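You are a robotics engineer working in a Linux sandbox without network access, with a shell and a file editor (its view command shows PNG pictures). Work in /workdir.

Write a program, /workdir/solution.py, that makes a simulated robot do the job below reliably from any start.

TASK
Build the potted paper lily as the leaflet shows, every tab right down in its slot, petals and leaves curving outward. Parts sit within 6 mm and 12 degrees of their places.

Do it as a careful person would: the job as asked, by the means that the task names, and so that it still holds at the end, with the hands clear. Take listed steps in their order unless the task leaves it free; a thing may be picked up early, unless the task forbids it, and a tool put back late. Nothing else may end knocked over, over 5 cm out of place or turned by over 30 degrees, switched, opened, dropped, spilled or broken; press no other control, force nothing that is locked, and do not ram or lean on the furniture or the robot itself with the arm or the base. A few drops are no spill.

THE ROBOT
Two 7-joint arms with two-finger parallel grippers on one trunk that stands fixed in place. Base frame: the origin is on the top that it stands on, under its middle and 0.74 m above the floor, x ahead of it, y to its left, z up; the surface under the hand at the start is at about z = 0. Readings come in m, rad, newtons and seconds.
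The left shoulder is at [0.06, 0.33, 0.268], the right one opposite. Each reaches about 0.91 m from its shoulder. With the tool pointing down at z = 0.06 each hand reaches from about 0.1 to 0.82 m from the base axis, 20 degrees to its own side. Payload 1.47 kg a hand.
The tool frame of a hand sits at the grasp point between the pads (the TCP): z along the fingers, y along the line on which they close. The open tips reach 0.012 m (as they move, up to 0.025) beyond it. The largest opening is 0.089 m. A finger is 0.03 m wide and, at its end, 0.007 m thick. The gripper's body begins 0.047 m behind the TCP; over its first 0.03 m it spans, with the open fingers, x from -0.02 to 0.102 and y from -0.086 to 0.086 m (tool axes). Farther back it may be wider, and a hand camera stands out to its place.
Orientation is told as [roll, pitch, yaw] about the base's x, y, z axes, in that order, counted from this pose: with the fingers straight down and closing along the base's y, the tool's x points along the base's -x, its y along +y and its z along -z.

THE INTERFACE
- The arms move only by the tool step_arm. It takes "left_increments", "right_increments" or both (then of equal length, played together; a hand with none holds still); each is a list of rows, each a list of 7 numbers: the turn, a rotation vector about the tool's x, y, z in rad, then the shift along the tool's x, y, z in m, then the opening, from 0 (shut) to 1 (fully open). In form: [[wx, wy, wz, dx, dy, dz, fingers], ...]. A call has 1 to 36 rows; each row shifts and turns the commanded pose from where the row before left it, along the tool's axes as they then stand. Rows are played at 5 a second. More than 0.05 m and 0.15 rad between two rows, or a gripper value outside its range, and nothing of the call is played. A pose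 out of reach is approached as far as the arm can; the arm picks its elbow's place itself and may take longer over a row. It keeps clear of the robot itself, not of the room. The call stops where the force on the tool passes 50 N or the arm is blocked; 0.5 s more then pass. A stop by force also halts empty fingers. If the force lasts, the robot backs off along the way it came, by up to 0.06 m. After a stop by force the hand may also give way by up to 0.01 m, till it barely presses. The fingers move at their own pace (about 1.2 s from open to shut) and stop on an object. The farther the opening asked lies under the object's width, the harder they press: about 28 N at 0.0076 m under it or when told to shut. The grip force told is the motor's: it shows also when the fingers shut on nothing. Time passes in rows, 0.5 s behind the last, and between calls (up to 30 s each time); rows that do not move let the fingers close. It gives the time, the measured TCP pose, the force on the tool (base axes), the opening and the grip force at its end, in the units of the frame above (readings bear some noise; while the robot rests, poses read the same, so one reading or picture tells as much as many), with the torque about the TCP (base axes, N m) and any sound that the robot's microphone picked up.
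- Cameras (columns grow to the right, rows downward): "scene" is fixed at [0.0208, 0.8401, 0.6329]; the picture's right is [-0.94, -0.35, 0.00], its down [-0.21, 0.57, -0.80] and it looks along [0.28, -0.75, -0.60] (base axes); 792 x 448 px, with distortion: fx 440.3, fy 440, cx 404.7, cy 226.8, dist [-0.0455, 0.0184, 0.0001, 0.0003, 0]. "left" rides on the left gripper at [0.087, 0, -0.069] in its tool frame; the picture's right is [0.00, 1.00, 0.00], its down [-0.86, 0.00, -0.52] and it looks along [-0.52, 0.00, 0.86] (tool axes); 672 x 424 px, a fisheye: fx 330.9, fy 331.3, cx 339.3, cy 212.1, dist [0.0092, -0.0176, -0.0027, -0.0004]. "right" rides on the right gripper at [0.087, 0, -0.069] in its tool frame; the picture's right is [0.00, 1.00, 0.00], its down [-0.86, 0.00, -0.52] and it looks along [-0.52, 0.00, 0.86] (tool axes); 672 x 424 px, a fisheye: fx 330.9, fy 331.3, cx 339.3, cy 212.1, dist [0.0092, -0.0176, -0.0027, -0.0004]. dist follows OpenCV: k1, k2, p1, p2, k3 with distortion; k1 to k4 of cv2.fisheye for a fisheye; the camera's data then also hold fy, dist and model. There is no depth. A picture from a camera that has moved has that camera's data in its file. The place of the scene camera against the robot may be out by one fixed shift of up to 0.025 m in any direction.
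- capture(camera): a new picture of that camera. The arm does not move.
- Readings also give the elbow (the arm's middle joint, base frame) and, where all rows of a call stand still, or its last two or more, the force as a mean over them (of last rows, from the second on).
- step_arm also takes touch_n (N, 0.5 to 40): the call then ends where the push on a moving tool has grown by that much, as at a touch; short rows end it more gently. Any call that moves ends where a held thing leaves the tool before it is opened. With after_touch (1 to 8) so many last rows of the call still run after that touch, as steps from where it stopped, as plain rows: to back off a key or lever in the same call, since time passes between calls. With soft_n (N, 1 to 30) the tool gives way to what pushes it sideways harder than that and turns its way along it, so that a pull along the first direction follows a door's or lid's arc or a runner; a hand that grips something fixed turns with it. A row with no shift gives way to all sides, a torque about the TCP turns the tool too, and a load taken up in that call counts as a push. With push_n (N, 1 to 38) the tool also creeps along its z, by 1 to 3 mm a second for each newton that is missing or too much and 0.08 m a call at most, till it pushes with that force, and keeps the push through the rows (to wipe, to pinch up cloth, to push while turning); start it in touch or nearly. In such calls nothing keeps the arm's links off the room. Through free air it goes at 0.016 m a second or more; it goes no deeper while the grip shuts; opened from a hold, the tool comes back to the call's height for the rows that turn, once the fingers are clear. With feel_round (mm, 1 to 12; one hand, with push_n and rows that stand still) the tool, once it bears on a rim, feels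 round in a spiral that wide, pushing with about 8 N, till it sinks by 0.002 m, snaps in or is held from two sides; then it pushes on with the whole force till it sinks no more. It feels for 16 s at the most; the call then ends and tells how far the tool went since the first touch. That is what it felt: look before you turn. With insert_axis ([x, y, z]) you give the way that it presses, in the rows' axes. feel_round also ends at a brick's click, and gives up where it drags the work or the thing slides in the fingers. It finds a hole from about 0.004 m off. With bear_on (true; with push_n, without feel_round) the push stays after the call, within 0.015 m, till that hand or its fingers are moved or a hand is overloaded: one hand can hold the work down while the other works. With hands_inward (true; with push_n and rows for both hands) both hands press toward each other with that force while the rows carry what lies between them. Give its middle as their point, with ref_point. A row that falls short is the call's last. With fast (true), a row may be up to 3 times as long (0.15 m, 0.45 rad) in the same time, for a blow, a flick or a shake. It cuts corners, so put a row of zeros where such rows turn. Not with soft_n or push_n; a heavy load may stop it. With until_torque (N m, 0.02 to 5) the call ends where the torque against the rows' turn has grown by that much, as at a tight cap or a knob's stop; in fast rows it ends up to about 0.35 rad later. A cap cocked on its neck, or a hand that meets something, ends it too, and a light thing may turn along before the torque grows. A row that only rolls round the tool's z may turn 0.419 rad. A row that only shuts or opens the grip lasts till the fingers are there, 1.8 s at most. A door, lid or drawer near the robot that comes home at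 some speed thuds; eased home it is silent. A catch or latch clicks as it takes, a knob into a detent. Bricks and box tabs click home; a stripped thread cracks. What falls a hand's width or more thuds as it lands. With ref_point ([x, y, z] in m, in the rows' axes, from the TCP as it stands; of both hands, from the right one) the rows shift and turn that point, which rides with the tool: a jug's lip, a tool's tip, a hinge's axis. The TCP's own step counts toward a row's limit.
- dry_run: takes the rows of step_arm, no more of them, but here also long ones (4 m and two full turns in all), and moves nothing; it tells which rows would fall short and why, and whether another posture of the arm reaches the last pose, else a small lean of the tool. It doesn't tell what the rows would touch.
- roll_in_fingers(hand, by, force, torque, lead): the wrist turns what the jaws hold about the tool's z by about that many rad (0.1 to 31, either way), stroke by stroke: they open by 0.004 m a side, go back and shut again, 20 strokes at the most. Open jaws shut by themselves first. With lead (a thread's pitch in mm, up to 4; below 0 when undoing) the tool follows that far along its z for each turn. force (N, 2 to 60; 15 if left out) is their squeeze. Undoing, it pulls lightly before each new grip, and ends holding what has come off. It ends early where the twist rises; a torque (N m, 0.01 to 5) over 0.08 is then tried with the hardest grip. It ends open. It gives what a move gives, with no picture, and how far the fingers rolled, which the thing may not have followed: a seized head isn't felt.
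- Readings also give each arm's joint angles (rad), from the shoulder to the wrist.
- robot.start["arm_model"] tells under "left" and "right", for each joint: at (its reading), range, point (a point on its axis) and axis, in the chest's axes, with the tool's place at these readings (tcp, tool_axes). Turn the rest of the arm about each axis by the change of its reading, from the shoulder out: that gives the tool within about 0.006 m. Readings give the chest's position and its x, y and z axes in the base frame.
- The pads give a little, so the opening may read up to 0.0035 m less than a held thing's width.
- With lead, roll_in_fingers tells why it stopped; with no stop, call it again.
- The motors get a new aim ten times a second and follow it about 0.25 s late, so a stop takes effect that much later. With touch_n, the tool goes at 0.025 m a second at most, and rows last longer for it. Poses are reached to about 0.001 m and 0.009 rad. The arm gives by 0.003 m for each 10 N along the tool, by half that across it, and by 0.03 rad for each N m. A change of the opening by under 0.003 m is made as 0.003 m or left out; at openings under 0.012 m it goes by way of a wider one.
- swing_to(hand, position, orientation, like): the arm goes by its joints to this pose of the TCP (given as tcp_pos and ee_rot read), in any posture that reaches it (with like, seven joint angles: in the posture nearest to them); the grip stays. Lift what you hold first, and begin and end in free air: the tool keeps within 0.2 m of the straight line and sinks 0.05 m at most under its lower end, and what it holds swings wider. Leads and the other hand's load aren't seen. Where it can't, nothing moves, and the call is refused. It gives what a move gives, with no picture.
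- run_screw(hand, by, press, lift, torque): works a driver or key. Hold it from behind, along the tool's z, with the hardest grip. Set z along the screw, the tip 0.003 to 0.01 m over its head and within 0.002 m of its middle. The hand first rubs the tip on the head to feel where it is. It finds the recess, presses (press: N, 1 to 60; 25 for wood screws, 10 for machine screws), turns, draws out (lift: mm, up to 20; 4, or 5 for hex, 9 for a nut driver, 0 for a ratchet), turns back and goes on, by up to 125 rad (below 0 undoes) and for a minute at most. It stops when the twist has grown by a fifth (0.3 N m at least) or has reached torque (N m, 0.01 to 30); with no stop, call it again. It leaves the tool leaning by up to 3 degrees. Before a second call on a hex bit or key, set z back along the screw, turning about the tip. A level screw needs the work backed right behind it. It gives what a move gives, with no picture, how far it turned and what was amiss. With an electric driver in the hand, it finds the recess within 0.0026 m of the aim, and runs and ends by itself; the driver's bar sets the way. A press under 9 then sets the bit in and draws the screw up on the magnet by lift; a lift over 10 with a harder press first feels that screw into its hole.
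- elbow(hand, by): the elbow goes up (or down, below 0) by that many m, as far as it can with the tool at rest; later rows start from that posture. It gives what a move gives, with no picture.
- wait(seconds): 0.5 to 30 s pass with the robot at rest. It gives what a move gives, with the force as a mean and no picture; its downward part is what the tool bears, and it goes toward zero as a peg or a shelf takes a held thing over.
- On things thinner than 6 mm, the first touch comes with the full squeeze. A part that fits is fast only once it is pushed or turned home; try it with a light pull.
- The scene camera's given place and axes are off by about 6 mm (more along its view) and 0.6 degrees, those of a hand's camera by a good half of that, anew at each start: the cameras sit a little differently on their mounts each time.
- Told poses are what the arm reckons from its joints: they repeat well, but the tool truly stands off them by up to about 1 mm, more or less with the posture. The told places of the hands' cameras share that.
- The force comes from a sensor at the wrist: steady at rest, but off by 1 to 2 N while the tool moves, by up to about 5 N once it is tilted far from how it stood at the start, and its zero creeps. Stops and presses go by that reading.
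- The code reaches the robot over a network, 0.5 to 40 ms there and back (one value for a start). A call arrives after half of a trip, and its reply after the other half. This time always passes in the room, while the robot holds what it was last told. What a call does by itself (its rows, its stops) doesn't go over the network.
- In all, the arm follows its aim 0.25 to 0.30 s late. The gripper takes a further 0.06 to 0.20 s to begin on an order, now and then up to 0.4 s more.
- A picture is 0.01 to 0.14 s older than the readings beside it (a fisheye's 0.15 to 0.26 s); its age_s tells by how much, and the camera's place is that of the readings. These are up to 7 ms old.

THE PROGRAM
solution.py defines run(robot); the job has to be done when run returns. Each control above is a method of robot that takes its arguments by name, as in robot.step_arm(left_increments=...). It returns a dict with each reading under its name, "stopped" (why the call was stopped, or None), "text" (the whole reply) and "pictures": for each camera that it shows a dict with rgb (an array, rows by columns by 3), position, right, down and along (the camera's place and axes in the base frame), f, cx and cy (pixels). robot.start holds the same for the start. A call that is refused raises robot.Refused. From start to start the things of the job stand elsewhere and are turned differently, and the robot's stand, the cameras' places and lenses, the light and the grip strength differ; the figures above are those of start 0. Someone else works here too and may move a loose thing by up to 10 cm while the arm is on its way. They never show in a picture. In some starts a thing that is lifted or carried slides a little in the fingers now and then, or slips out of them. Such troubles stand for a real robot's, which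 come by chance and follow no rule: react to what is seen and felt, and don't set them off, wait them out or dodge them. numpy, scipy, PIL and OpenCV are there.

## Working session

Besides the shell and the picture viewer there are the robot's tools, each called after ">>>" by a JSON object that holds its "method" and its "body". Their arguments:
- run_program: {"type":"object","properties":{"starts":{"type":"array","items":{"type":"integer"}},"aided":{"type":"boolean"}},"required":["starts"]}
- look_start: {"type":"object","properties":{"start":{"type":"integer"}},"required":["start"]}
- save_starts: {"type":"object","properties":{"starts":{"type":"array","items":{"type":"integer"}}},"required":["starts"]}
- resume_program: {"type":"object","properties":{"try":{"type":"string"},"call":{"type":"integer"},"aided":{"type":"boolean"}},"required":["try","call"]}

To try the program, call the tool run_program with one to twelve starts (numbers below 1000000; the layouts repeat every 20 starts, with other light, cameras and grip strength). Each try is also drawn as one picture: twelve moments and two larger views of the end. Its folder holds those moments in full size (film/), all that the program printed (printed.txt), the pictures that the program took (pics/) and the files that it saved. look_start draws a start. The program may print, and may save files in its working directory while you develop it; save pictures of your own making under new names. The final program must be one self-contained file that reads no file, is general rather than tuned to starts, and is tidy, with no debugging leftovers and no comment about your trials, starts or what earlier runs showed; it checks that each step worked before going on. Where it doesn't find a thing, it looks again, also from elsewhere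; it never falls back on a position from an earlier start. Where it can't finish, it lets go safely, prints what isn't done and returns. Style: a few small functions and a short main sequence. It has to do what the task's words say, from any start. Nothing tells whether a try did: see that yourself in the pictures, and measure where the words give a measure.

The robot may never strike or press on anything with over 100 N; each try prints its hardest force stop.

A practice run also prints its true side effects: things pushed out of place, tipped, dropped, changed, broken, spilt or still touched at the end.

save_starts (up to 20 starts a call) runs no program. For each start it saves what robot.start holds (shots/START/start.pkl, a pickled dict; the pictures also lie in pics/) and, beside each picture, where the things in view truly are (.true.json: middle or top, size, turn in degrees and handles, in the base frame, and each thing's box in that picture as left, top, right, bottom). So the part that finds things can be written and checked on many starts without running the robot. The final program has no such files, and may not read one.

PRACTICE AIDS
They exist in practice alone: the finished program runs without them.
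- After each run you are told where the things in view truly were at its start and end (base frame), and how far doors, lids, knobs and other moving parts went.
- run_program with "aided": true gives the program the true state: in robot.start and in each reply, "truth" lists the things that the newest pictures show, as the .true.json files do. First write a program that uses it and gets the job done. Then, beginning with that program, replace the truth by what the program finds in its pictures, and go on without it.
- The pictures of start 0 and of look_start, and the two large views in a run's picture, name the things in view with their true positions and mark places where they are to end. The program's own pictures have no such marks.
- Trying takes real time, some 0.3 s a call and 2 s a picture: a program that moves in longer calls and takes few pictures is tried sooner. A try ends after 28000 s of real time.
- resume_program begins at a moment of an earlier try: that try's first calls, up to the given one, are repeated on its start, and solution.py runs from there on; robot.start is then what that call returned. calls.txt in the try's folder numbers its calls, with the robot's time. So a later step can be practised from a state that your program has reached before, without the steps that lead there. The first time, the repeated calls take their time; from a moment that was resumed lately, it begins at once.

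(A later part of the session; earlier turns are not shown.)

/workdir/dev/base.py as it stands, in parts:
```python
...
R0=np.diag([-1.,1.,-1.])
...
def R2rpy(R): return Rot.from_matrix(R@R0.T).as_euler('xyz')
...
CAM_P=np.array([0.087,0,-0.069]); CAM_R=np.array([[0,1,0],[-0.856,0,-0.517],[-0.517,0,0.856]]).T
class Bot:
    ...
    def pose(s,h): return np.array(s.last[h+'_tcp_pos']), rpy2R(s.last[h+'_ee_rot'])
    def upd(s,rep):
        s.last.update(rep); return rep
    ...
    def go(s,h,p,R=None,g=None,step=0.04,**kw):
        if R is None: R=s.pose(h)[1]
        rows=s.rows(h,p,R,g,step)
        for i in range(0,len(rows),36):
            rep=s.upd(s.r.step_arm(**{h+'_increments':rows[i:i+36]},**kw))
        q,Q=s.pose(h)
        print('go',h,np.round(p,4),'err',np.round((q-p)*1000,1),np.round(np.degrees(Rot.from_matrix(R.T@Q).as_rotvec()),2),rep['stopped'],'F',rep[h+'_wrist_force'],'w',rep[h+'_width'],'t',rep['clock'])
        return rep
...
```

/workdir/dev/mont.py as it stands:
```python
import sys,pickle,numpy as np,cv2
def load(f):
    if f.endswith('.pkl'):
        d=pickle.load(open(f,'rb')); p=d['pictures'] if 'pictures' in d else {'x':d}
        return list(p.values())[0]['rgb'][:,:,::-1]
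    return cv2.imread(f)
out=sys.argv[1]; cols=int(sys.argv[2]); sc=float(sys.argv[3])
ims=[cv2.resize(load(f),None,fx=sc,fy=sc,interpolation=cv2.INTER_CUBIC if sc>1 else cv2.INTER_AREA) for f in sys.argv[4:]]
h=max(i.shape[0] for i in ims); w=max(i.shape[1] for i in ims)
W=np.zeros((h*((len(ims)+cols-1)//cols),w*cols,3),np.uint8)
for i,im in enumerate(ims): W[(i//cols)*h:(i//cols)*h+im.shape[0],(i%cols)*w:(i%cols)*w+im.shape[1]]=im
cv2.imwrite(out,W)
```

View /workdir/view/a.png

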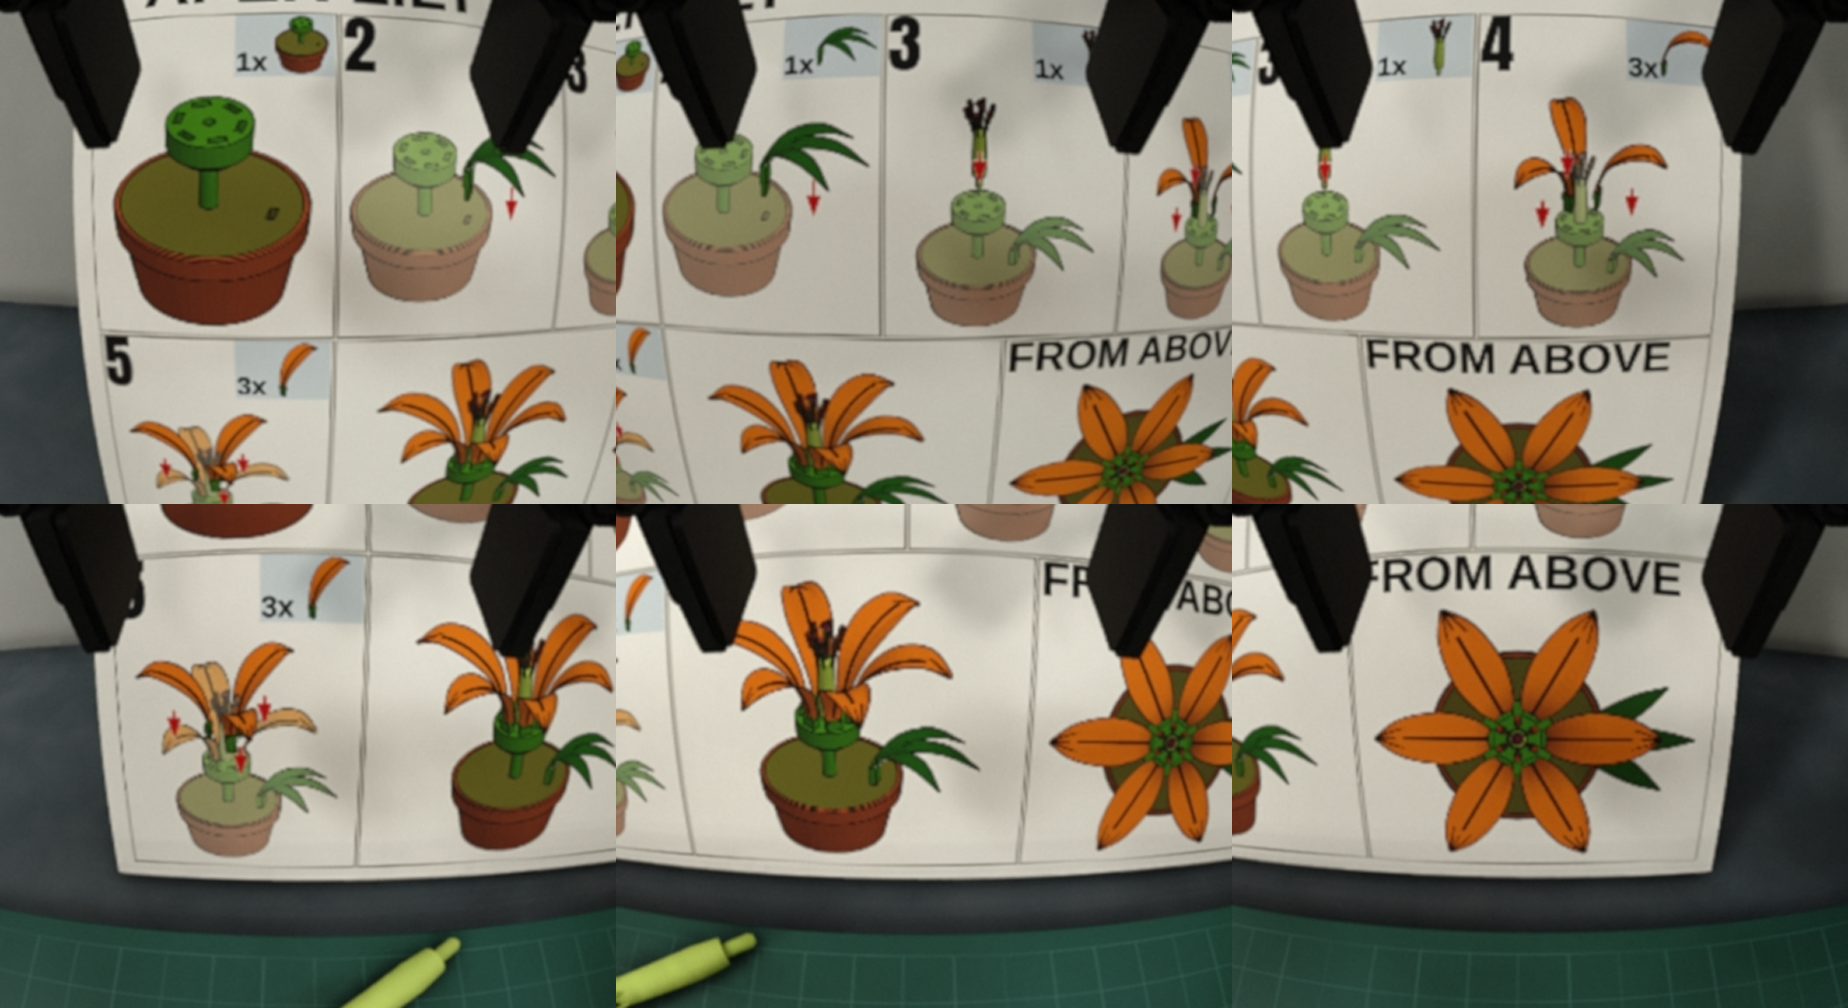

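View /workdir/view/b.png

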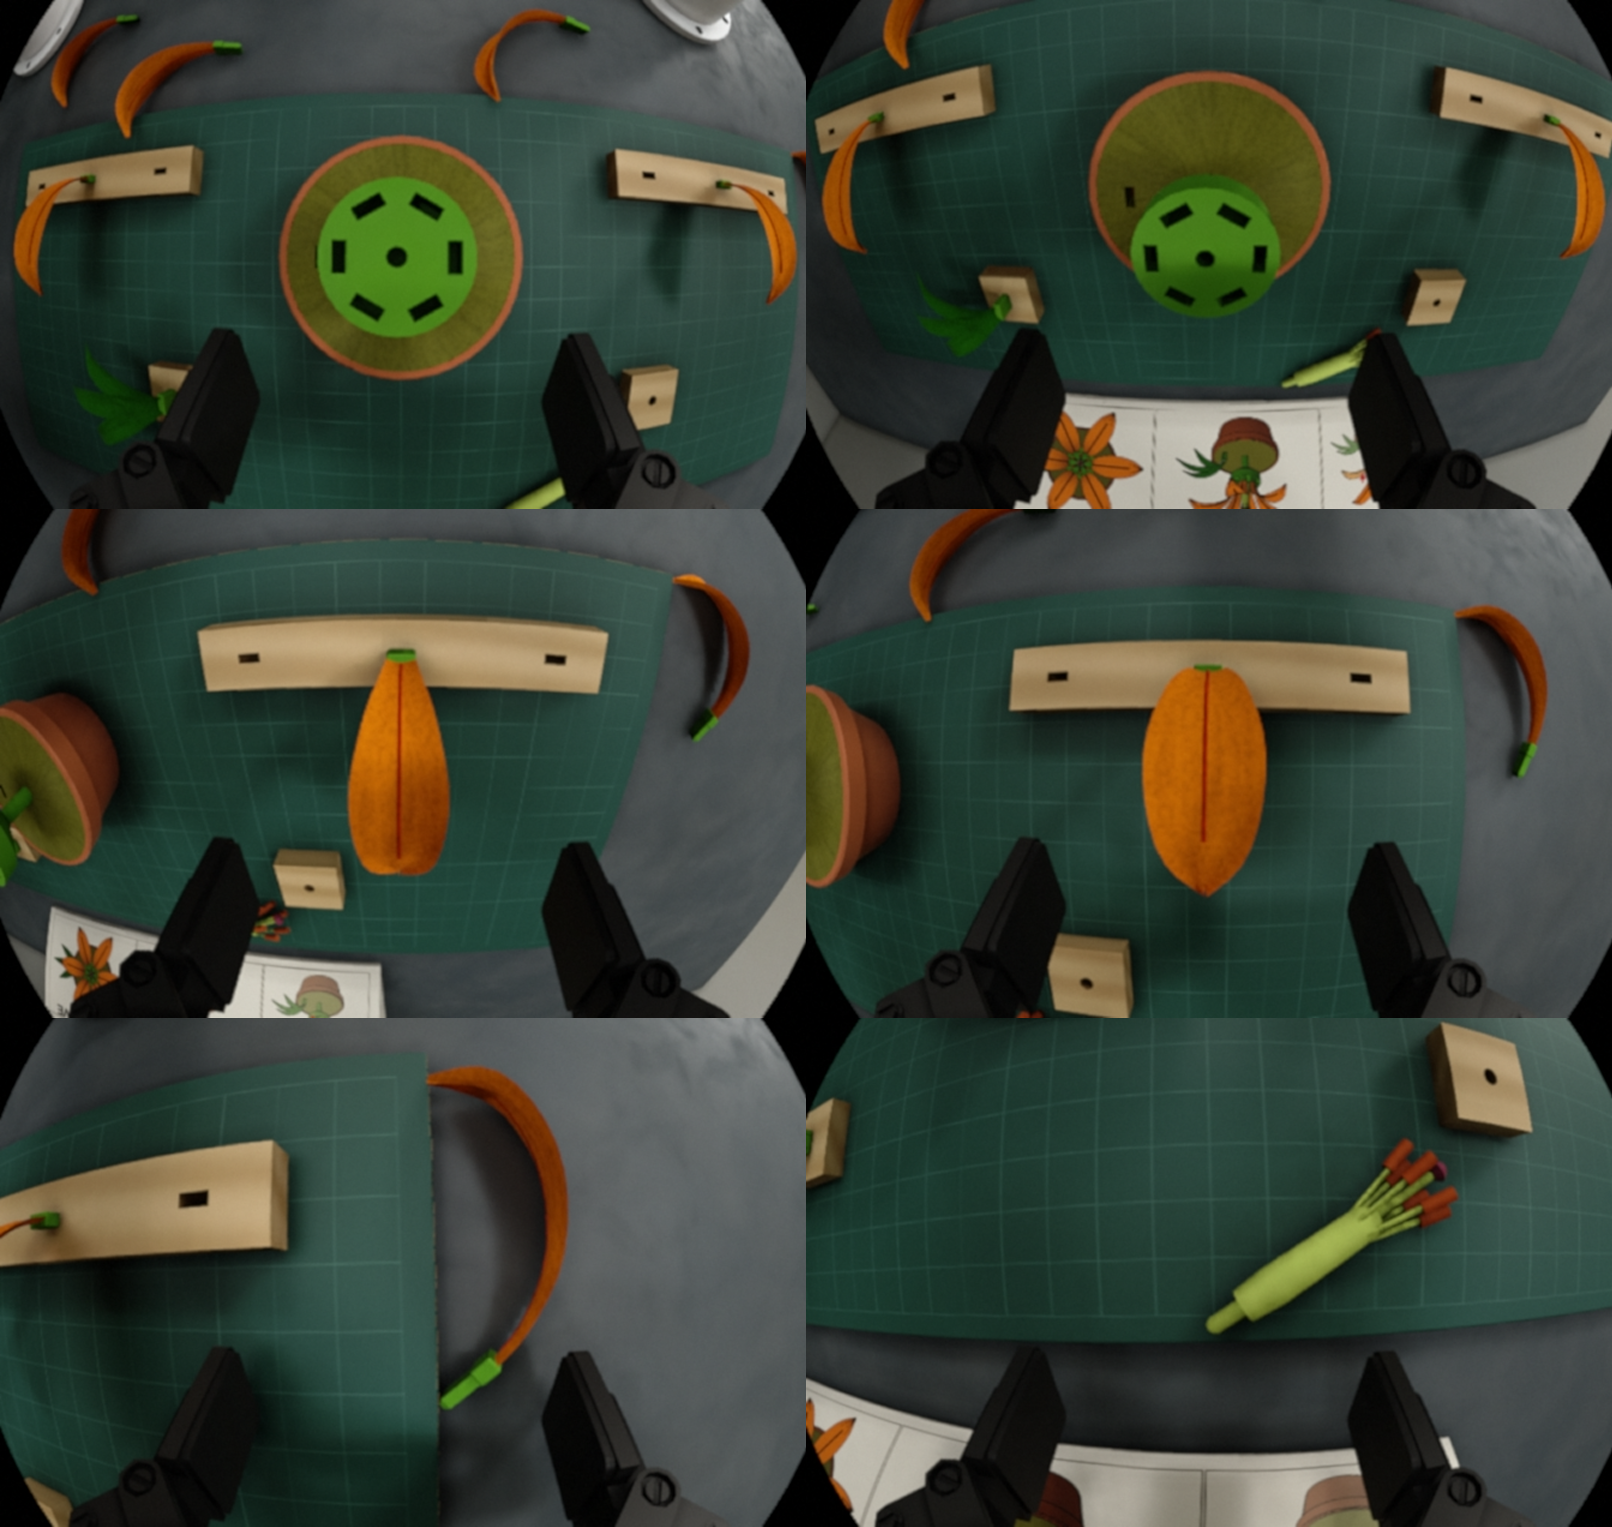

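```bash
cd /workdir
cat >> dev/base.py <<'EOF'
def sph(az,el):
    az,el=np.radians([az,el]); return -np.array([np.cos(az)*np.cos(el),np.sin(az)*np.cos(el),np.sin(el)])
def viewpose(target,az,el,dist,roll=0):
    a=sph(az,el); A=np.radians(az); r=np.array([np.sin(A),-np.cos(A),0]); r=Rot.from_rotvec(a*np.radians(roll)).apply(r)
    Rc=np.array([r,np.cross(a,r),a]).T; R=Rot.from_matrix(Rc@CAM_R.T).as_matrix()
    return np.array(target)-a*dist-R@CAM_P,R
def snap(b,h,name):
    w=b.upd(b.r.wait(seconds=0.5)); rep=b.r.capture(camera=h); d=dict(w); d.update(rep); pickle.dump(d,open(name+'.pkl','wb')); return d
def view(b,h,target,az,el,dist,roll=0,name='v',up=0.27):
    p,R=viewpose(target,az,el,dist,roll); q,Q=b.pose(h)
    if q[2]<up-0.01: b.go(h,[q[0],q[1],up])
    try: b.upd(b.r.swing_to(hand=h,position=[p[0],p[1],max(up,p[2])],orientation=list(R2rpy(R))))
    except b.r.Refused as e: print('refused',name,e); return
    b.go(h,p,R); return snap(b,h,name)
EOF
cat > dev/e2.py <<'EOF'
def run(robot):
    b=Bot(robot)
    b.go('right',[0.35,-0.35,0.35])
    for i in range(3):
        r=b.upd(robot.step_arm(left_increments=[[0,0,0,0,0.0003,0,1]])); print(r['left_tcp_pos'],r['left_ee_rot'],r['clock'])
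    r=b.upd(robot.step_arm(left_increments=[[0,0,0,0,0.04,0,1]])); print(r['left_tcp_pos'],r['left_ee_rot'],r['clock'])
    for i in range(2):
        r=b.upd(robot.wait(seconds=0.5)); print('wait',r['left_tcp_pos'],r['left_ee_rot'],r['clock'])
    r=b.upd(robot.step_arm(left_increments=[[0,0,0,0,-0.04,0,1]])); print(r['left_tcp_pos'],r['left_ee_rot'],r['clock'])
    for i in range(3):
        r=b.upd(robot.step_arm(left_increments=[[0,0,0,0,0,0,1]])); print('zero',r['left_tcp_pos'],r['left_ee_rot'],r['clock'])
    P=[0.315,0.075,0.12]
    k=0
    for az,el,d in [(180,90,.15),(135,75,.15),(90,75,.15),(45,70,.15),(225,70,.15),(270,70,.15),(180,55,.16),(90,50,.16),(135,30,.17),(90,15,.17),(180,20,.17)]:
        view(b,'left',P,az,el,d,name=f'pot{k:02d}'); k+=1
    P=[0.30,0.305,0.055];k=0
    for az,el,d in [(180,90,.19),(90,60,.18),(90,35,.17),(90,15,.17),(50,25,.17),(130,30,.17),(20,45,.18)]:
        view(b,'left',P,az,el,d,name=f'pet{k:02d}'); k+=1
    P=[0.475,0.177,0.02];k=0
    for az,el,d in [(180,75,.17),(120,60,.17),(210,50,.17)]:
        view(b,'left',P,az,el,d,name=f'sta{k:02d}'); k+=1
    b.go('left',[0.45,0.2,0.3]); b.go('left',[0.35,0.4,0.35],R0)
    P=[0.315,0.075,0.10];k=0
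    for az,el,d in [(180,90,.17),(270,60,.17),(225,55,.17),(315,55,.17),(270,30,.17)]:
        view(b,'right',P,az,el,d,name=f'rpot{k:02d}'); k+=1
    P=[0.41,-0.105,0.04];k=0
    for az,el,d in [(180,90,.18),(180,55,.18),(270,60,.18),(270,20,.18),(315,25,.17),(120,65,.18),(350,60,.18)]:
        view(b,'right',P,az,el,d,name=f'spr{k:02d}'); k+=1
EOF
cat dev/base.py dev/e2.py > solution.py
```

```text
(no output)
```

>>> {"method": "run_program", "body": {"starts": [0]}}

```text
start 0: the program ran to its end; ended at 228 s after 176 calls; force stops 0; side effects: none; picture: runs/003_start0/film.png
truly, at the start (base frame, m): leaf spray middle [0.41, -0.116, 0.035], turned -90.0 degrees; stamen bunch middle [0.475, 0.177, 0.019], turned 124.0 degrees; lily petal middle [0.178, 0.166, 0.01], turned -7.0 degrees; lily petal middle [0.3, 0.305, 0.048], turned 0.0 degrees; lily petal middle [0.254, 0.471, 0.008], turned -115.0 degrees; lily petal middle [0.198, -0.087, 0.016], turned -7.0 degrees; lily petal middle [0.3, -0.155, 0.048], turned 0.0 degrees; lily petal middle [0.146, -0.2, 0.008], turned -5.0 degrees; lily leaflet middle [0.635, 0.075, 0.133], turned -90.0 degrees; lily pot middle [0.315, 0.075, 0.065], turned -90.0 degrees; lily project board middle [0.36, 0.075, 0.012], turned -90.0 degrees
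truly, at the end (base frame, m): leaf spray middle [0.41, -0.116, 0.035], turned -90.0 degrees; stamen bunch middle [0.475, 0.177, 0.019], turned 124.0 degrees; lily petal middle [0.178, 0.166, 0.01], turned -7.0 degrees; lily petal middle [0.3, 0.305, 0.048], turned 0.0 degrees; lily petal middle [0.254, 0.471, 0.008], turned -115.0 degrees; lily petal middle [0.198, -0.087, 0.016], turned -7.0 degrees; lily petal middle [0.3, -0.155, 0.048], turned 0.0 degrees; lily petal middle [0.146, -0.2, 0.008], turned -5.0 degrees; lily pot middle [0.315, 0.075, 0.065], turned -90.0 degrees; lily project board middle [0.36, 0.075, 0.012], turned -90.0 degrees; lily leaflet middle [0.635, 0.075, 0.133], turned -90.0 degrees
ight [0.3546 0.0744 0.27  ] err [ 0.2 -1.3 -0.1] [ 0.   -0.11  0.  ] None F [0.3, 0.2, -0.1] w 0.0889 t 157.0
go right [0.315  0.0756 0.1765] err [-0.8 -0.1 -0.3] [-0.35  0.24  0.22] None F [-0.2, 0.2, 0.2] w 0.0889 t 164.5
go right [0.3142 0.0754 0.27  ] err [ 0.5 -0.5  0.3] [0.11 0.   0.  ] None F [0.1, 0.3, 0.3] w 0.0889 t 166.7
go right [0.3107 0.0707 0.1763] err [-0.3 -0.5 -0.8] [-0.4   0.26 -0.03] None F [0.4, 0.0, -0.2] w 0.0889 t 169.4
go right [0.3105 0.0705 0.27  ] err [-0.3 -0.6 -0.1] [ 0.   -0.06 -0.  ] None F [0.2, 0.0, -0.2] w 0.0889 t 171.6
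go right [0.3193 0.0707 0.1763] err [ 0.2 -0.1  0.3] [ 0.   -0.14  0.01] None F [-0.2, 0.4, 0.0] w 0.0889 t 174.5
go right [0.3198 0.0705 0.27  ] err [ 0.5 -0.4  0.3] [ 0.06  0.   -0.  ] None F [0.0, 0.1, -0.1] w 0.0889 t 176.7
go right [0.315  0.0373 0.1666] err [ 0.5 -0.9 -0.2] [-0.18 -0.01 -0.11] None F [0.2, 0.2, -0.1] w 0.0889 t 179.1
go right [0.3157 0.0364 0.27  ] err [0.  0.3 0.2] [0.06 0.11 0.1 ] None F [0.4, 0.0, 0.1] w 0.0889 t 181.3
go right [ 0.4488 -0.105   0.116 ] err [0.1 1.4 0.3] [-0.17  0.04 -0.2 ] None F [0.0, 0.2, 0.3] w 0.0889 t 188.3
go right [ 0.4488 -0.104   0.27  ] err [0.  0.  0.1] [-0.14 -0.06  0.05] None F [0.0, 0.1, -0.1] w 0.0889 t 190.7
go right [ 0.3982 -0.105   0.1245] err [1.1 0.  0.6] [-0.1   0.03  0.29] None F [0.0, 0.3, 0.1] w 0.0889 t 193.7
go right [ 0.399 -0.105  0.27 ] err [-0.7 -0.1 -0.2] [0. 0. 0.] None F [0.2, 0.1, -0.2] w 0.0889 t 196.1
go right [ 0.41   -0.1094  0.1252] err [-0.9 -0.   0.4] [-0.4   0.07  0.1 ] None F [-0.1, 0.3, 0.0] w 0.0889 t 202.5
go right [ 0.4093 -0.1097  0.27  ] err [ 0.1 -0.7 -0.4] [ 0.11  0.   -0.  ] None F [0.4, -0.1, -0.3] w 0.0889 t 205.0
go right [ 0.41   -0.1631  0.1024] err [-1.1 -0.4  0.2] [-0.12  0.08 -0.01] None F [0.0, 0.1, 0.1] w 0.0889 t 207.8
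go right [ 0.4093 -0.1635  0.27  ] err [ 0.1  0.  -0.3] [0.3  0.11 0.09] None F [0.6, 0.1, 0.5] w 0.0889 t 210.4
go right [ 0.4407 -0.1357  0.103 ] err [-1.  -1.2 -1. ] [-0.08 -0.45  0.06] None F [0.3, 0.1, 0.1] w 0.0889 t 213.4
go right [ 0.4399 -0.1364  0.27  ] err [ 0.1 -0.5 -0.9] [-0.04  0.17  0.29] None F [0.3, 0.3, 0.0] w 0.0889 t 215.9
go right [ 0.4115 -0.1077  0.1252] err [ 0.7 -1.1 -0. ] [0.13 0.06 0.39] None F [-0.1, 0.2, -0.3] w 0.0889 t 220.8
go right [ 0.4118 -0.1089  0.27  ] err [-1.   0.2  0.4] [-0.11 -0.   -0.  ] None F [0.3, 0.2, 0.2] w 0.0889 t 223.1
go right [ 0.4143 -0.1058  0.1252] err [-0.2  0.7  0.2] [-0.   -0.04  0.18] None F [0.1, 0.0, -0.1] w 0.0889 t 227.2
```

```bash
cd /workdir; R=runs/003_start0; head -12 $R/printed.txt; grep -i refused $R/printed.txt;  python3 dev/mont.py view/a.png 3 0.9 $R/pot0{2,6,7,8,9}.pkl $R/pot10.pkl $R/pet0{1,2,3,4,5,6}.pkl; python3 dev/mont.py view/b.png 3 0.9 $R/spr*.pkl $R/rpot0{1,4}.pkl
```

```text
go right [ 0.35 -0.35  0.35] err [0.3 0.8 0.3] [0. 0. 0.] None F [0.0, -0.1, -0.1] w 0.0889 t 3.4
[0.3665, 0.2829, 0.3414] [0.0, 0.0, 0.0] 4.1
[0.3665, 0.2829, 0.3414] [0.0, 0.0, 0.0] 4.8
[0.366, 0.2837, 0.3414] [0.0, 0.0, 0.0] 5.5
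[0.3665, 0.3238, 0.3413] [-0.002, 0.0, 0.0] 6.3
wait [0.3664, 0.3237, 0.3414] [0.0, 0.0, 0.0] 7.3
wait [0.3664, 0.3237, 0.3414] [0.0, 0.0, 0.0] 8.3
[0.3664, 0.2833, 0.3411] [0.002, 0.0, -0.002] 9.2
zero [0.3665, 0.2836, 0.3413] [0.0, -0.002, 0.0] 9.9
zero [0.3665, 0.2836, 0.3412] [0.0, 0.0, 0.0] 10.6
zero [0.3665, 0.2836, 0.3412] [0.0, 0.0, 0.0] 11.3
go left [0.3538 0.075  0.166 ] err [0.  0.2 0.4] [0.08 0.27 0.05] None F [0.8, -0.5, 0.7] w 0.0889 t 14.2
```

View /workdir/view/a.png

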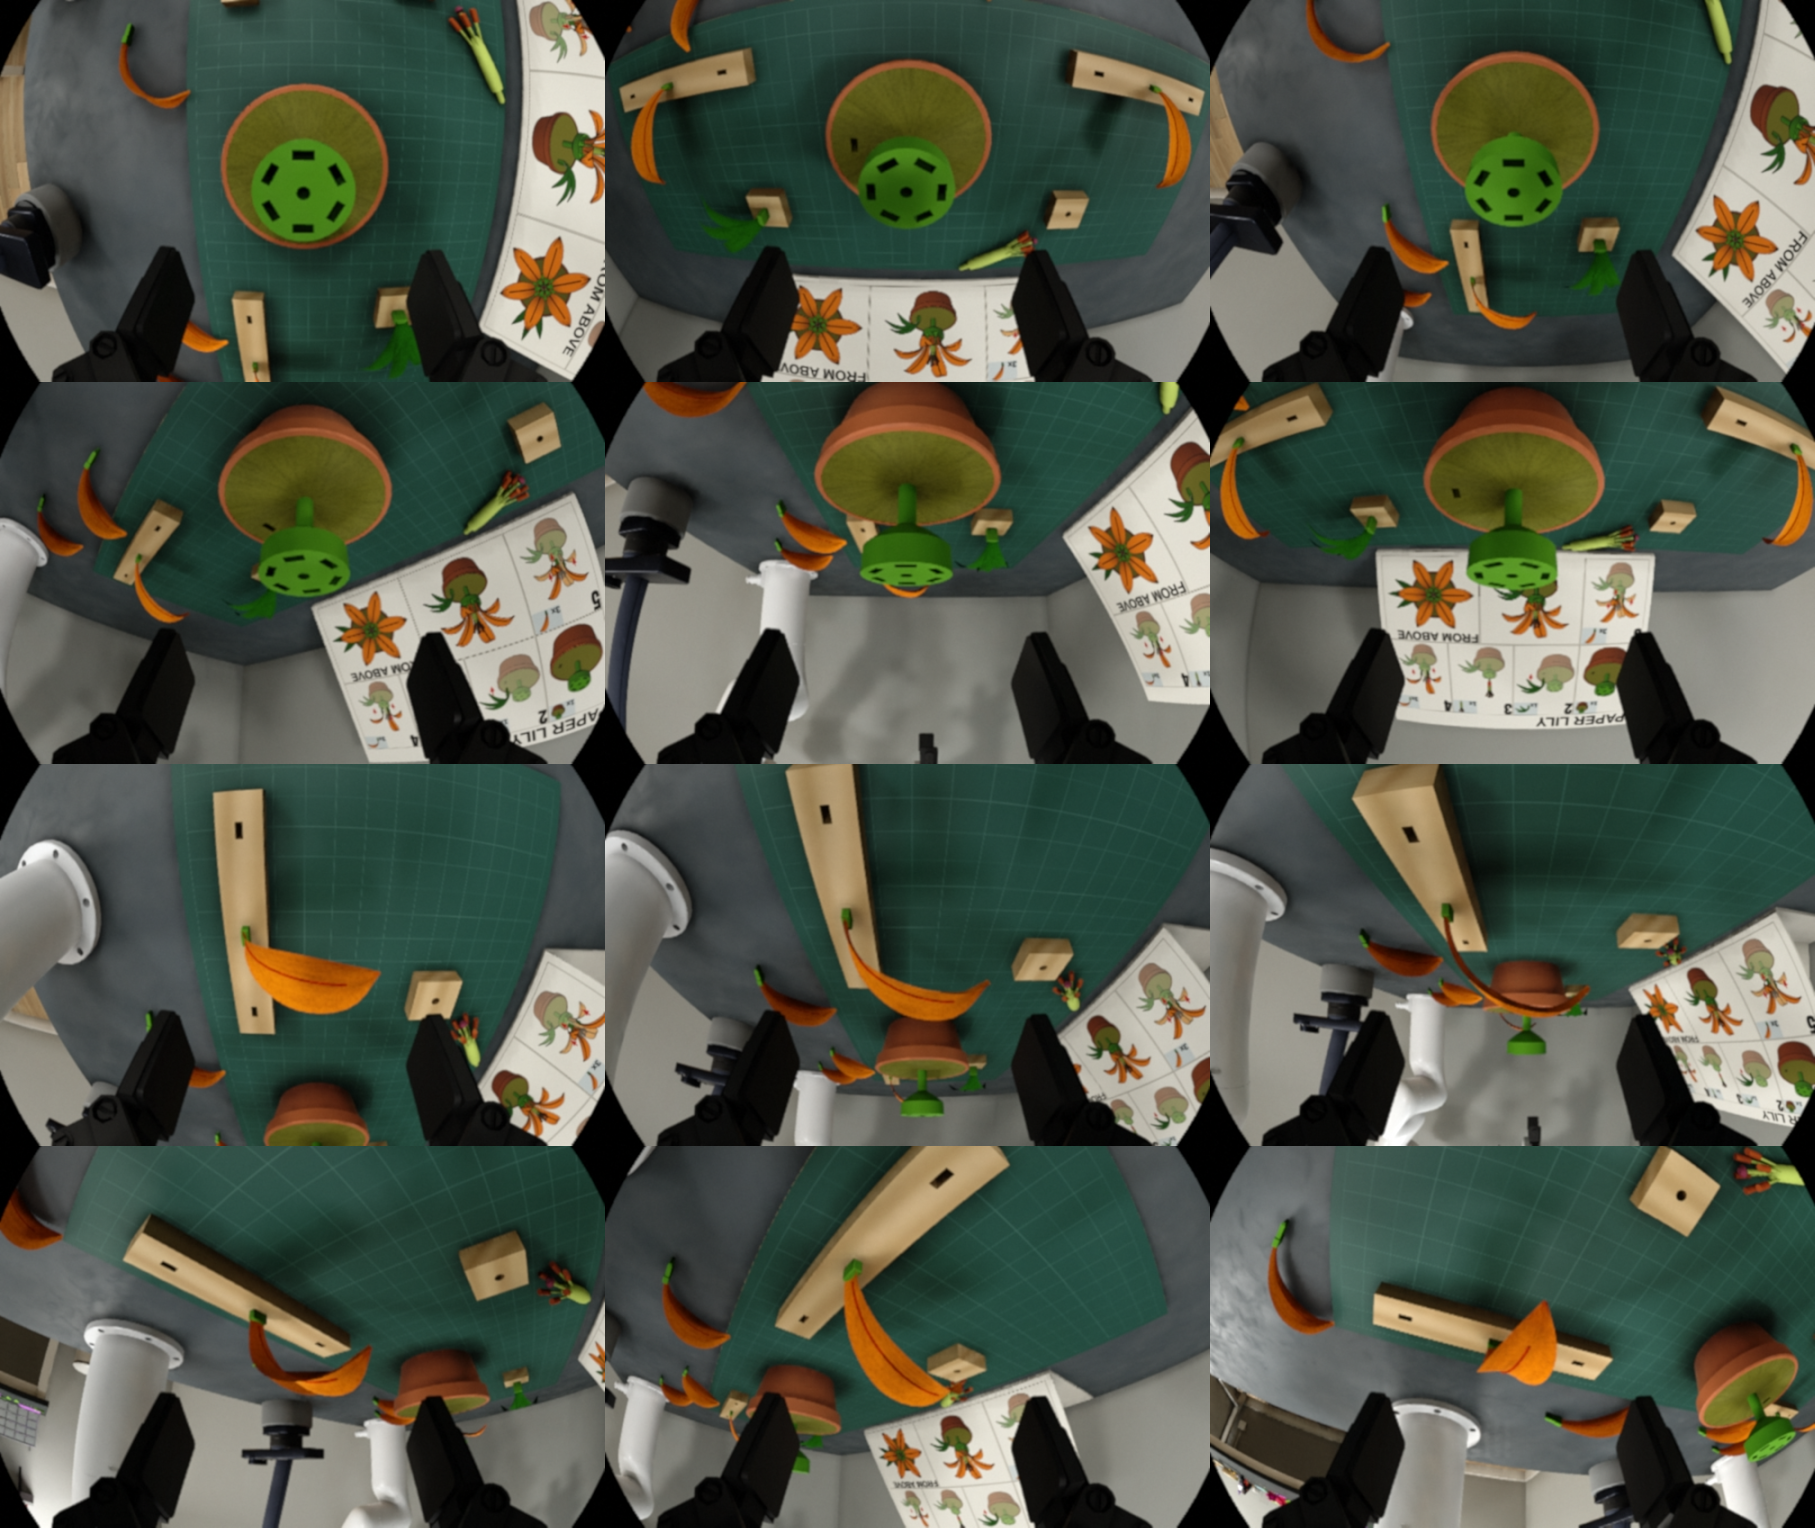

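View /workdir/view/b.png

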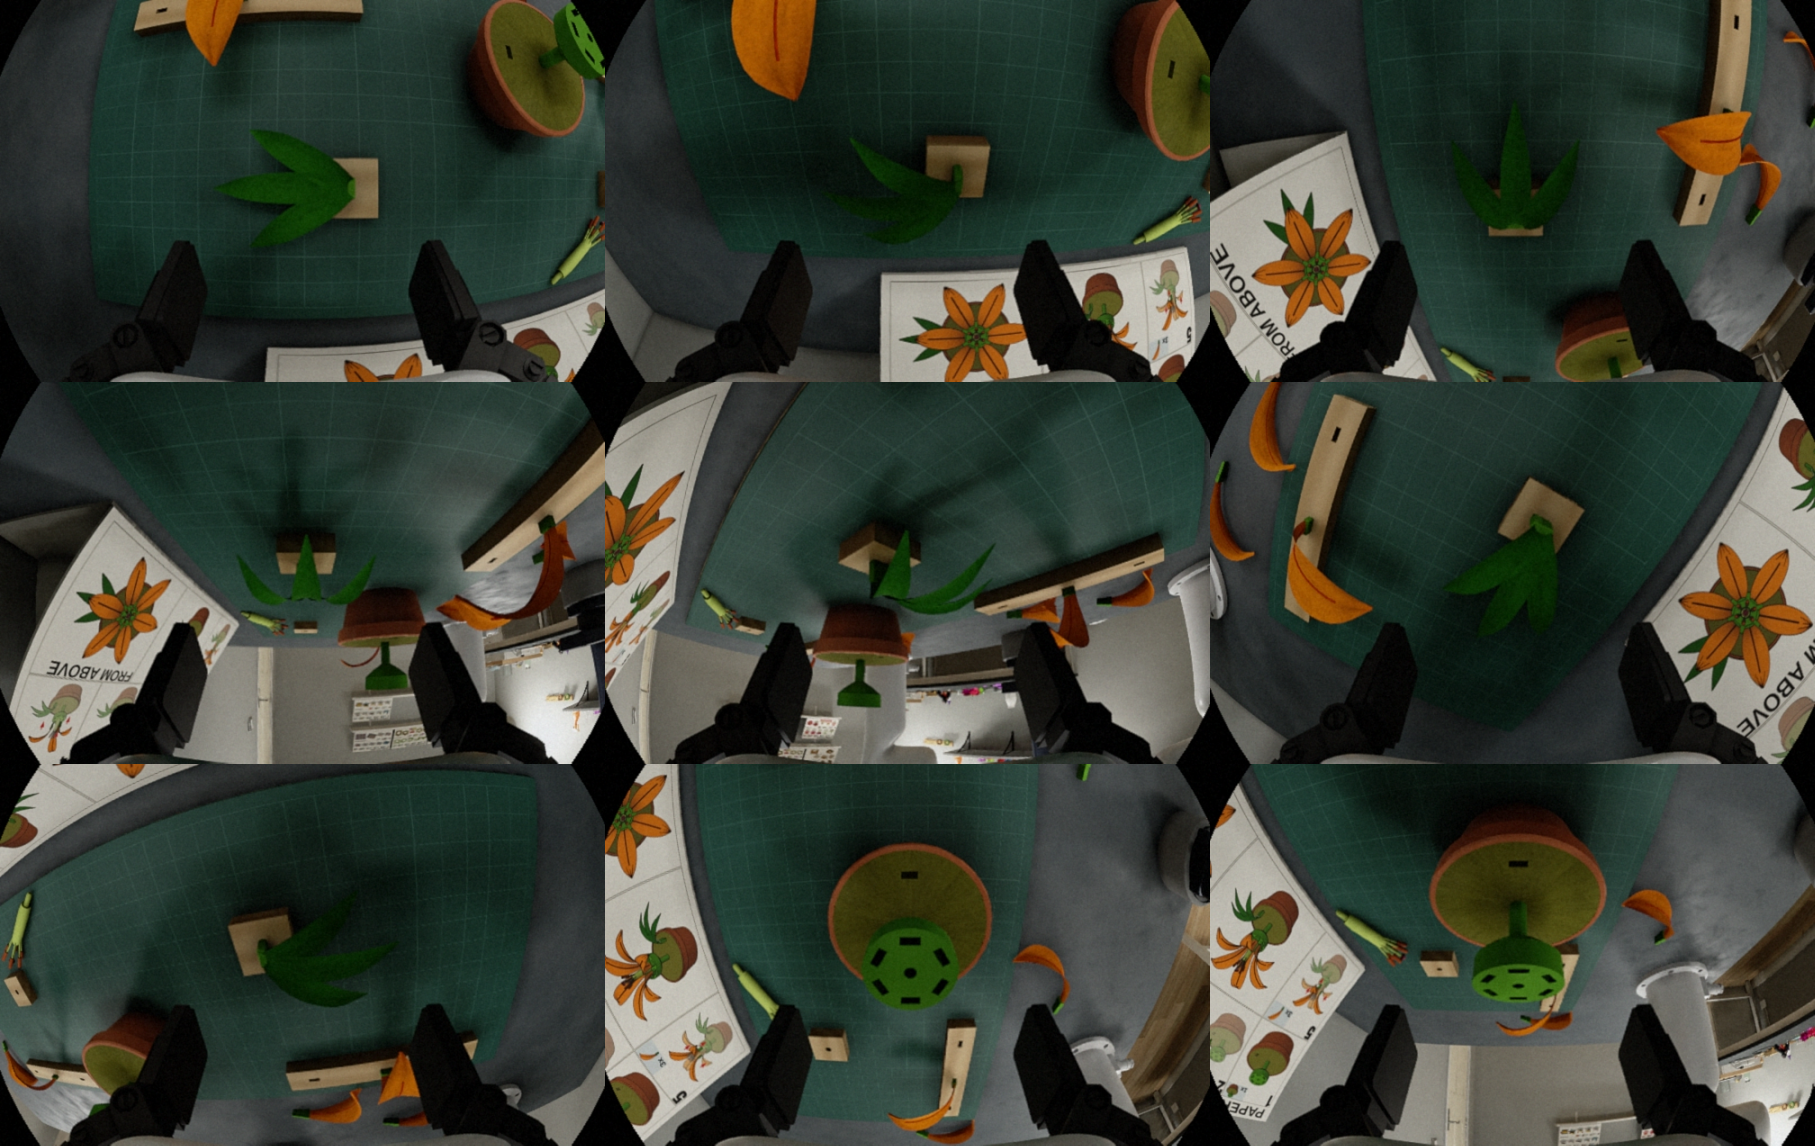

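```bash
cd /workdir; cat > dev/cam.py <<'EOF'
import numpy as np, cv2, pickle, glob
from scipy.spatial.transform import Rotation as Rot
from scipy.optimize import least_squares
class Cam:
    def __init__(s,pic,cal=np.zeros(6)):
        s.pic=pic; s.rgb=pic['rgb']; s.set(cal)
    def set(s,cal):
        pic=s.pic
        R=Rot.from_matrix(np.array([pic['right'],pic['down'],pic['along']]).T).as_matrix()
        s.p=np.array(pic['position'])+R@cal[:3]; s.R=R@Rot.from_rotvec(cal[3:6]).as_matrix()
        s.f=np.array([pic['f'],pic['fy']])*(1+(cal[6] if len(cal)>6 else 0)); s.c=np.array([pic['cx'],pic['cy']]); s.k=np.array(pic['dist']); return s
    def proj(s,X):
        q=(np.asarray(X)-s.p)@s.R; r=np.hypot(q[...,0],q[...,1])+1e-12; t=np.arctan2(r,q[...,2]); t2=t*t; k=s.k
        td=t*(1+t2*(k[0]+t2*(k[1]+t2*(k[2]+t2*k[3]))))
        return q[...,:2]*(td/r)[...,None]*s.f+s.c
    def ray(s,uv):
        m=(np.asarray(uv,float)-s.c)/s.f; td=np.linalg.norm(m,axis=-1)+1e-12; t=td.copy(); k=s.k
        for _ in range(8):
            t2=t*t; t=td/(1+t2*(k[0]+t2*(k[1]+t2*(k[2]+t2*k[3]))))
        return np.concatenate([m*(np.sin(t)/td)[...,None],np.cos(t)[...,None]],-1)@s.R.T
    def onz(s,uv,z):
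        d=s.ray(uv); return s.p+d*((z-s.p[2])/d[...,2])[...,None]
def load(f,cal=np.zeros(6)):
    d=pickle.load(open(f,'rb')); c=Cam(list(d['pictures'].values())[0],cal); c.d=d; return c
EOF
cat > dev/cal1.py <<'EOF'
import sys; sys.path.insert(0,'dev')
from cam import *
np.set_printoptions(precision=3,suppress=True,linewidth=150)
R='runs/003_start0/'
def slots(c):
    im=c.rgb.astype(float); G=im[...,1]-0.5*(im[...,0]+im[...,2])
    g=np.linspace(-.03,.03,301); X,Y=np.meshgrid(g,g); P=np.stack([X+.315,Y+.075,0*X+.121],-1)
    uv=c.proj(P).astype(np.float32); T=cv2.remap(im[...,1].astype(np.float32),uv[...,0],uv[...,1],cv2.INTER_CUBIC)
    bg=cv2.morphologyEx(cv2.GaussianBlur(T,(0,0),2),cv2.MORPH_CLOSE,cv2.getStructuringElement(cv2.MORPH_ELLIPSE,(51,51)))
    m=(T<0.58*bg).astype(np.uint8); n,l,st,ce=cv2.connectedComponentsWithStats(m)
    out=[]
    for i in range(1,n):
        if 400<st[i,4]<2200:
            pts=np.argwhere(l==i)[:,::-1].astype(np.float32); r=cv2.minAreaRect(pts)
            out.append((np.array([.315-.03+ce[i][0]*.0002,.075-.03+ce[i][1]*.0002,.121]),sorted(np.array(r[1])*.2),st[i,4]*.04))
    return out
for pre in ('pot','rpot'):
    cams=[load(f) for f in sorted(glob.glob(R+pre+'*.pkl'))]; obs=[]
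    for c in cams:
        o=slots(c); 
        if len(o)<7: obs.append(None); continue
        P=np.array([x[0] for x in o]); cen=P[np.argmin([np.sort(np.abs(np.linalg.norm(P-p,axis=1)-.02))[:6].sum() for p in P])]
        ang=np.radians(-90+60*np.arange(6)); M=np.vstack([[0,0,0],np.c_[.02*np.cos(ang),.02*np.sin(ang),0*ang]])
        idx=[np.argmin(np.linalg.norm(P-cen-m,axis=1)) for m in M]
        obs.append(c.proj(P[idx])); print(pre,(cen*1000).round(1),np.mean([o[i][1] for i in idx[1:]],0),o[idx[0]][1],np.linalg.norm(P[idx[1:]]-cen,axis=1).mean()*1000)
    def res(x):
        ang=x[9]+np.radians(60*np.arange(6)); M=x[6:9]+np.vstack([[0,0,0],np.c_[x[10]*np.cos(ang),x[10]*np.sin(ang),0*ang]])
        return np.concatenate([(c.set(x[:6]).proj(M)-o).ravel() for c,o in zip(cams,obs) if o is not None])
    s=least_squares(res,np.r_[np.zeros(6),.315,.075,.121,-np.pi/2,.02],x_scale=1e-3)
    print(s.x[:3]*1000,np.degrees(s.x[3:6]),s.x[6:9]*1000,np.degrees(s.x[9]),s.x[10]*1000); print(s.fun.reshape(-1,7,2).mean(1), s.fun.std())
    np.save(f'dev/cal_{pre}.npy',s.x)
EOF
python3 dev/cal1.py
```

```text
pot [315.9  72.7 121. ] [ 4.553 10.733] [np.float64(6.2), np.float64(6.2)] 19.172922475431644
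pot [314.4  72.  121. ] [ 4.564 10.766] [np.float64(6.363961029052735), np.float64(6.505381774902344)] 19.270766148081776
pot [312.9  73.3 121. ] [ 4.589 10.718] [np.float64(6.425058746337891), np.float64(6.536476135253906)] 19.212232331164497
pot [312.6  75.1 121. ] [ 4.655 10.811] [np.float64(6.363961029052735), np.float64(6.505381774902344)] 19.261664993303285
pot [317.1  73.9 121. ] [ 4.562 10.707] [np.float64(6.324554824829102), np.float64(6.451046752929688)] 19.240166340743315
pot [316.9  76.1 121. ] [ 4.574 10.719] [np.float64(6.222539520263672), np.float64(6.363961029052735)] 19.261606447416455
pot [316.6  72.5 121. ] [ 4.476 10.538] [np.float64(6.4), np.float64(6.6000000000000005)] 19.21909650550401
pot [313.3  73.1 121. ] [ 4.417 10.659] [np.float64(6.2), np.float64(6.2)] 19.29821675037782
pot [316.1  71.3 121. ] [ 4.256 10.278] [np.float64(5.939696502685547), np.float64(5.939696884155274)] 19.466622788126617
pot [312.9  68.9 121. ] [3.662 9.659] [np.float64(5.0), np.float64(5.2)] 19.867287737673973
pot [319.6  72.8 121. ] [3.897 9.862] [np.float64(5.4), np.float64(5.4)] 19.656723340637786
[ 10.823  -3.009 -13.22 ] [-0.613 -3.033 -1.982] [315.014  74.437 121.689] -88.7340985164621 20.846913562022987
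[[-0.47   0.099]
 [ 0.411 -0.075]
 [ 0.053  0.173]
 [ 0.271  0.01 ]
 [-0.299  0.251]
 [-0.362 -0.879]
 [ 0.696 -0.124]
 [ 0.424  0.717]
 [ 0.581 -0.184]
 [-2.38   0.344]
 [ 1.071 -0.333]] 2.2633107867933284
rpot [314.8  75.  121. ] [ 4.621 10.421] [np.float64(6.0), np.float64(6.2)] 18.254996619464972
rpot [315.   73.1 121. ] [ 4.61  10.356] [np.float64(6.2), np.float64(6.4)] 18.105222026543196
rpot [314.4  73.9 121. ] [ 4.664 10.376] [np.float64(6.082104492187501), np.float64(6.17154769897461)] 18.13643429160663
rpot [316.3  72.5 121. ] [ 4.575 10.546] [np.float64(6.222539520263672), np.float64(6.222539520263672)] 18.119773312579436
rpot [315.1  70.9 121. ] [4.301 9.993] [np.float64(5.6000000000000005), np.float64(5.6000000000000005)] 17.7247171440158
[-0.7   -0.647  8.078] [-0.593 -0.025  0.155] [315.895  74.178 119.781] -90.03197059492476 17.426408468925676
[[ 0.072  0.099]
 [-0.109 -0.123]
 [ 0.01  -0.23 ]
 [-0.058  0.057]
 [ 0.084  0.198]] 0.15002958974621777
```

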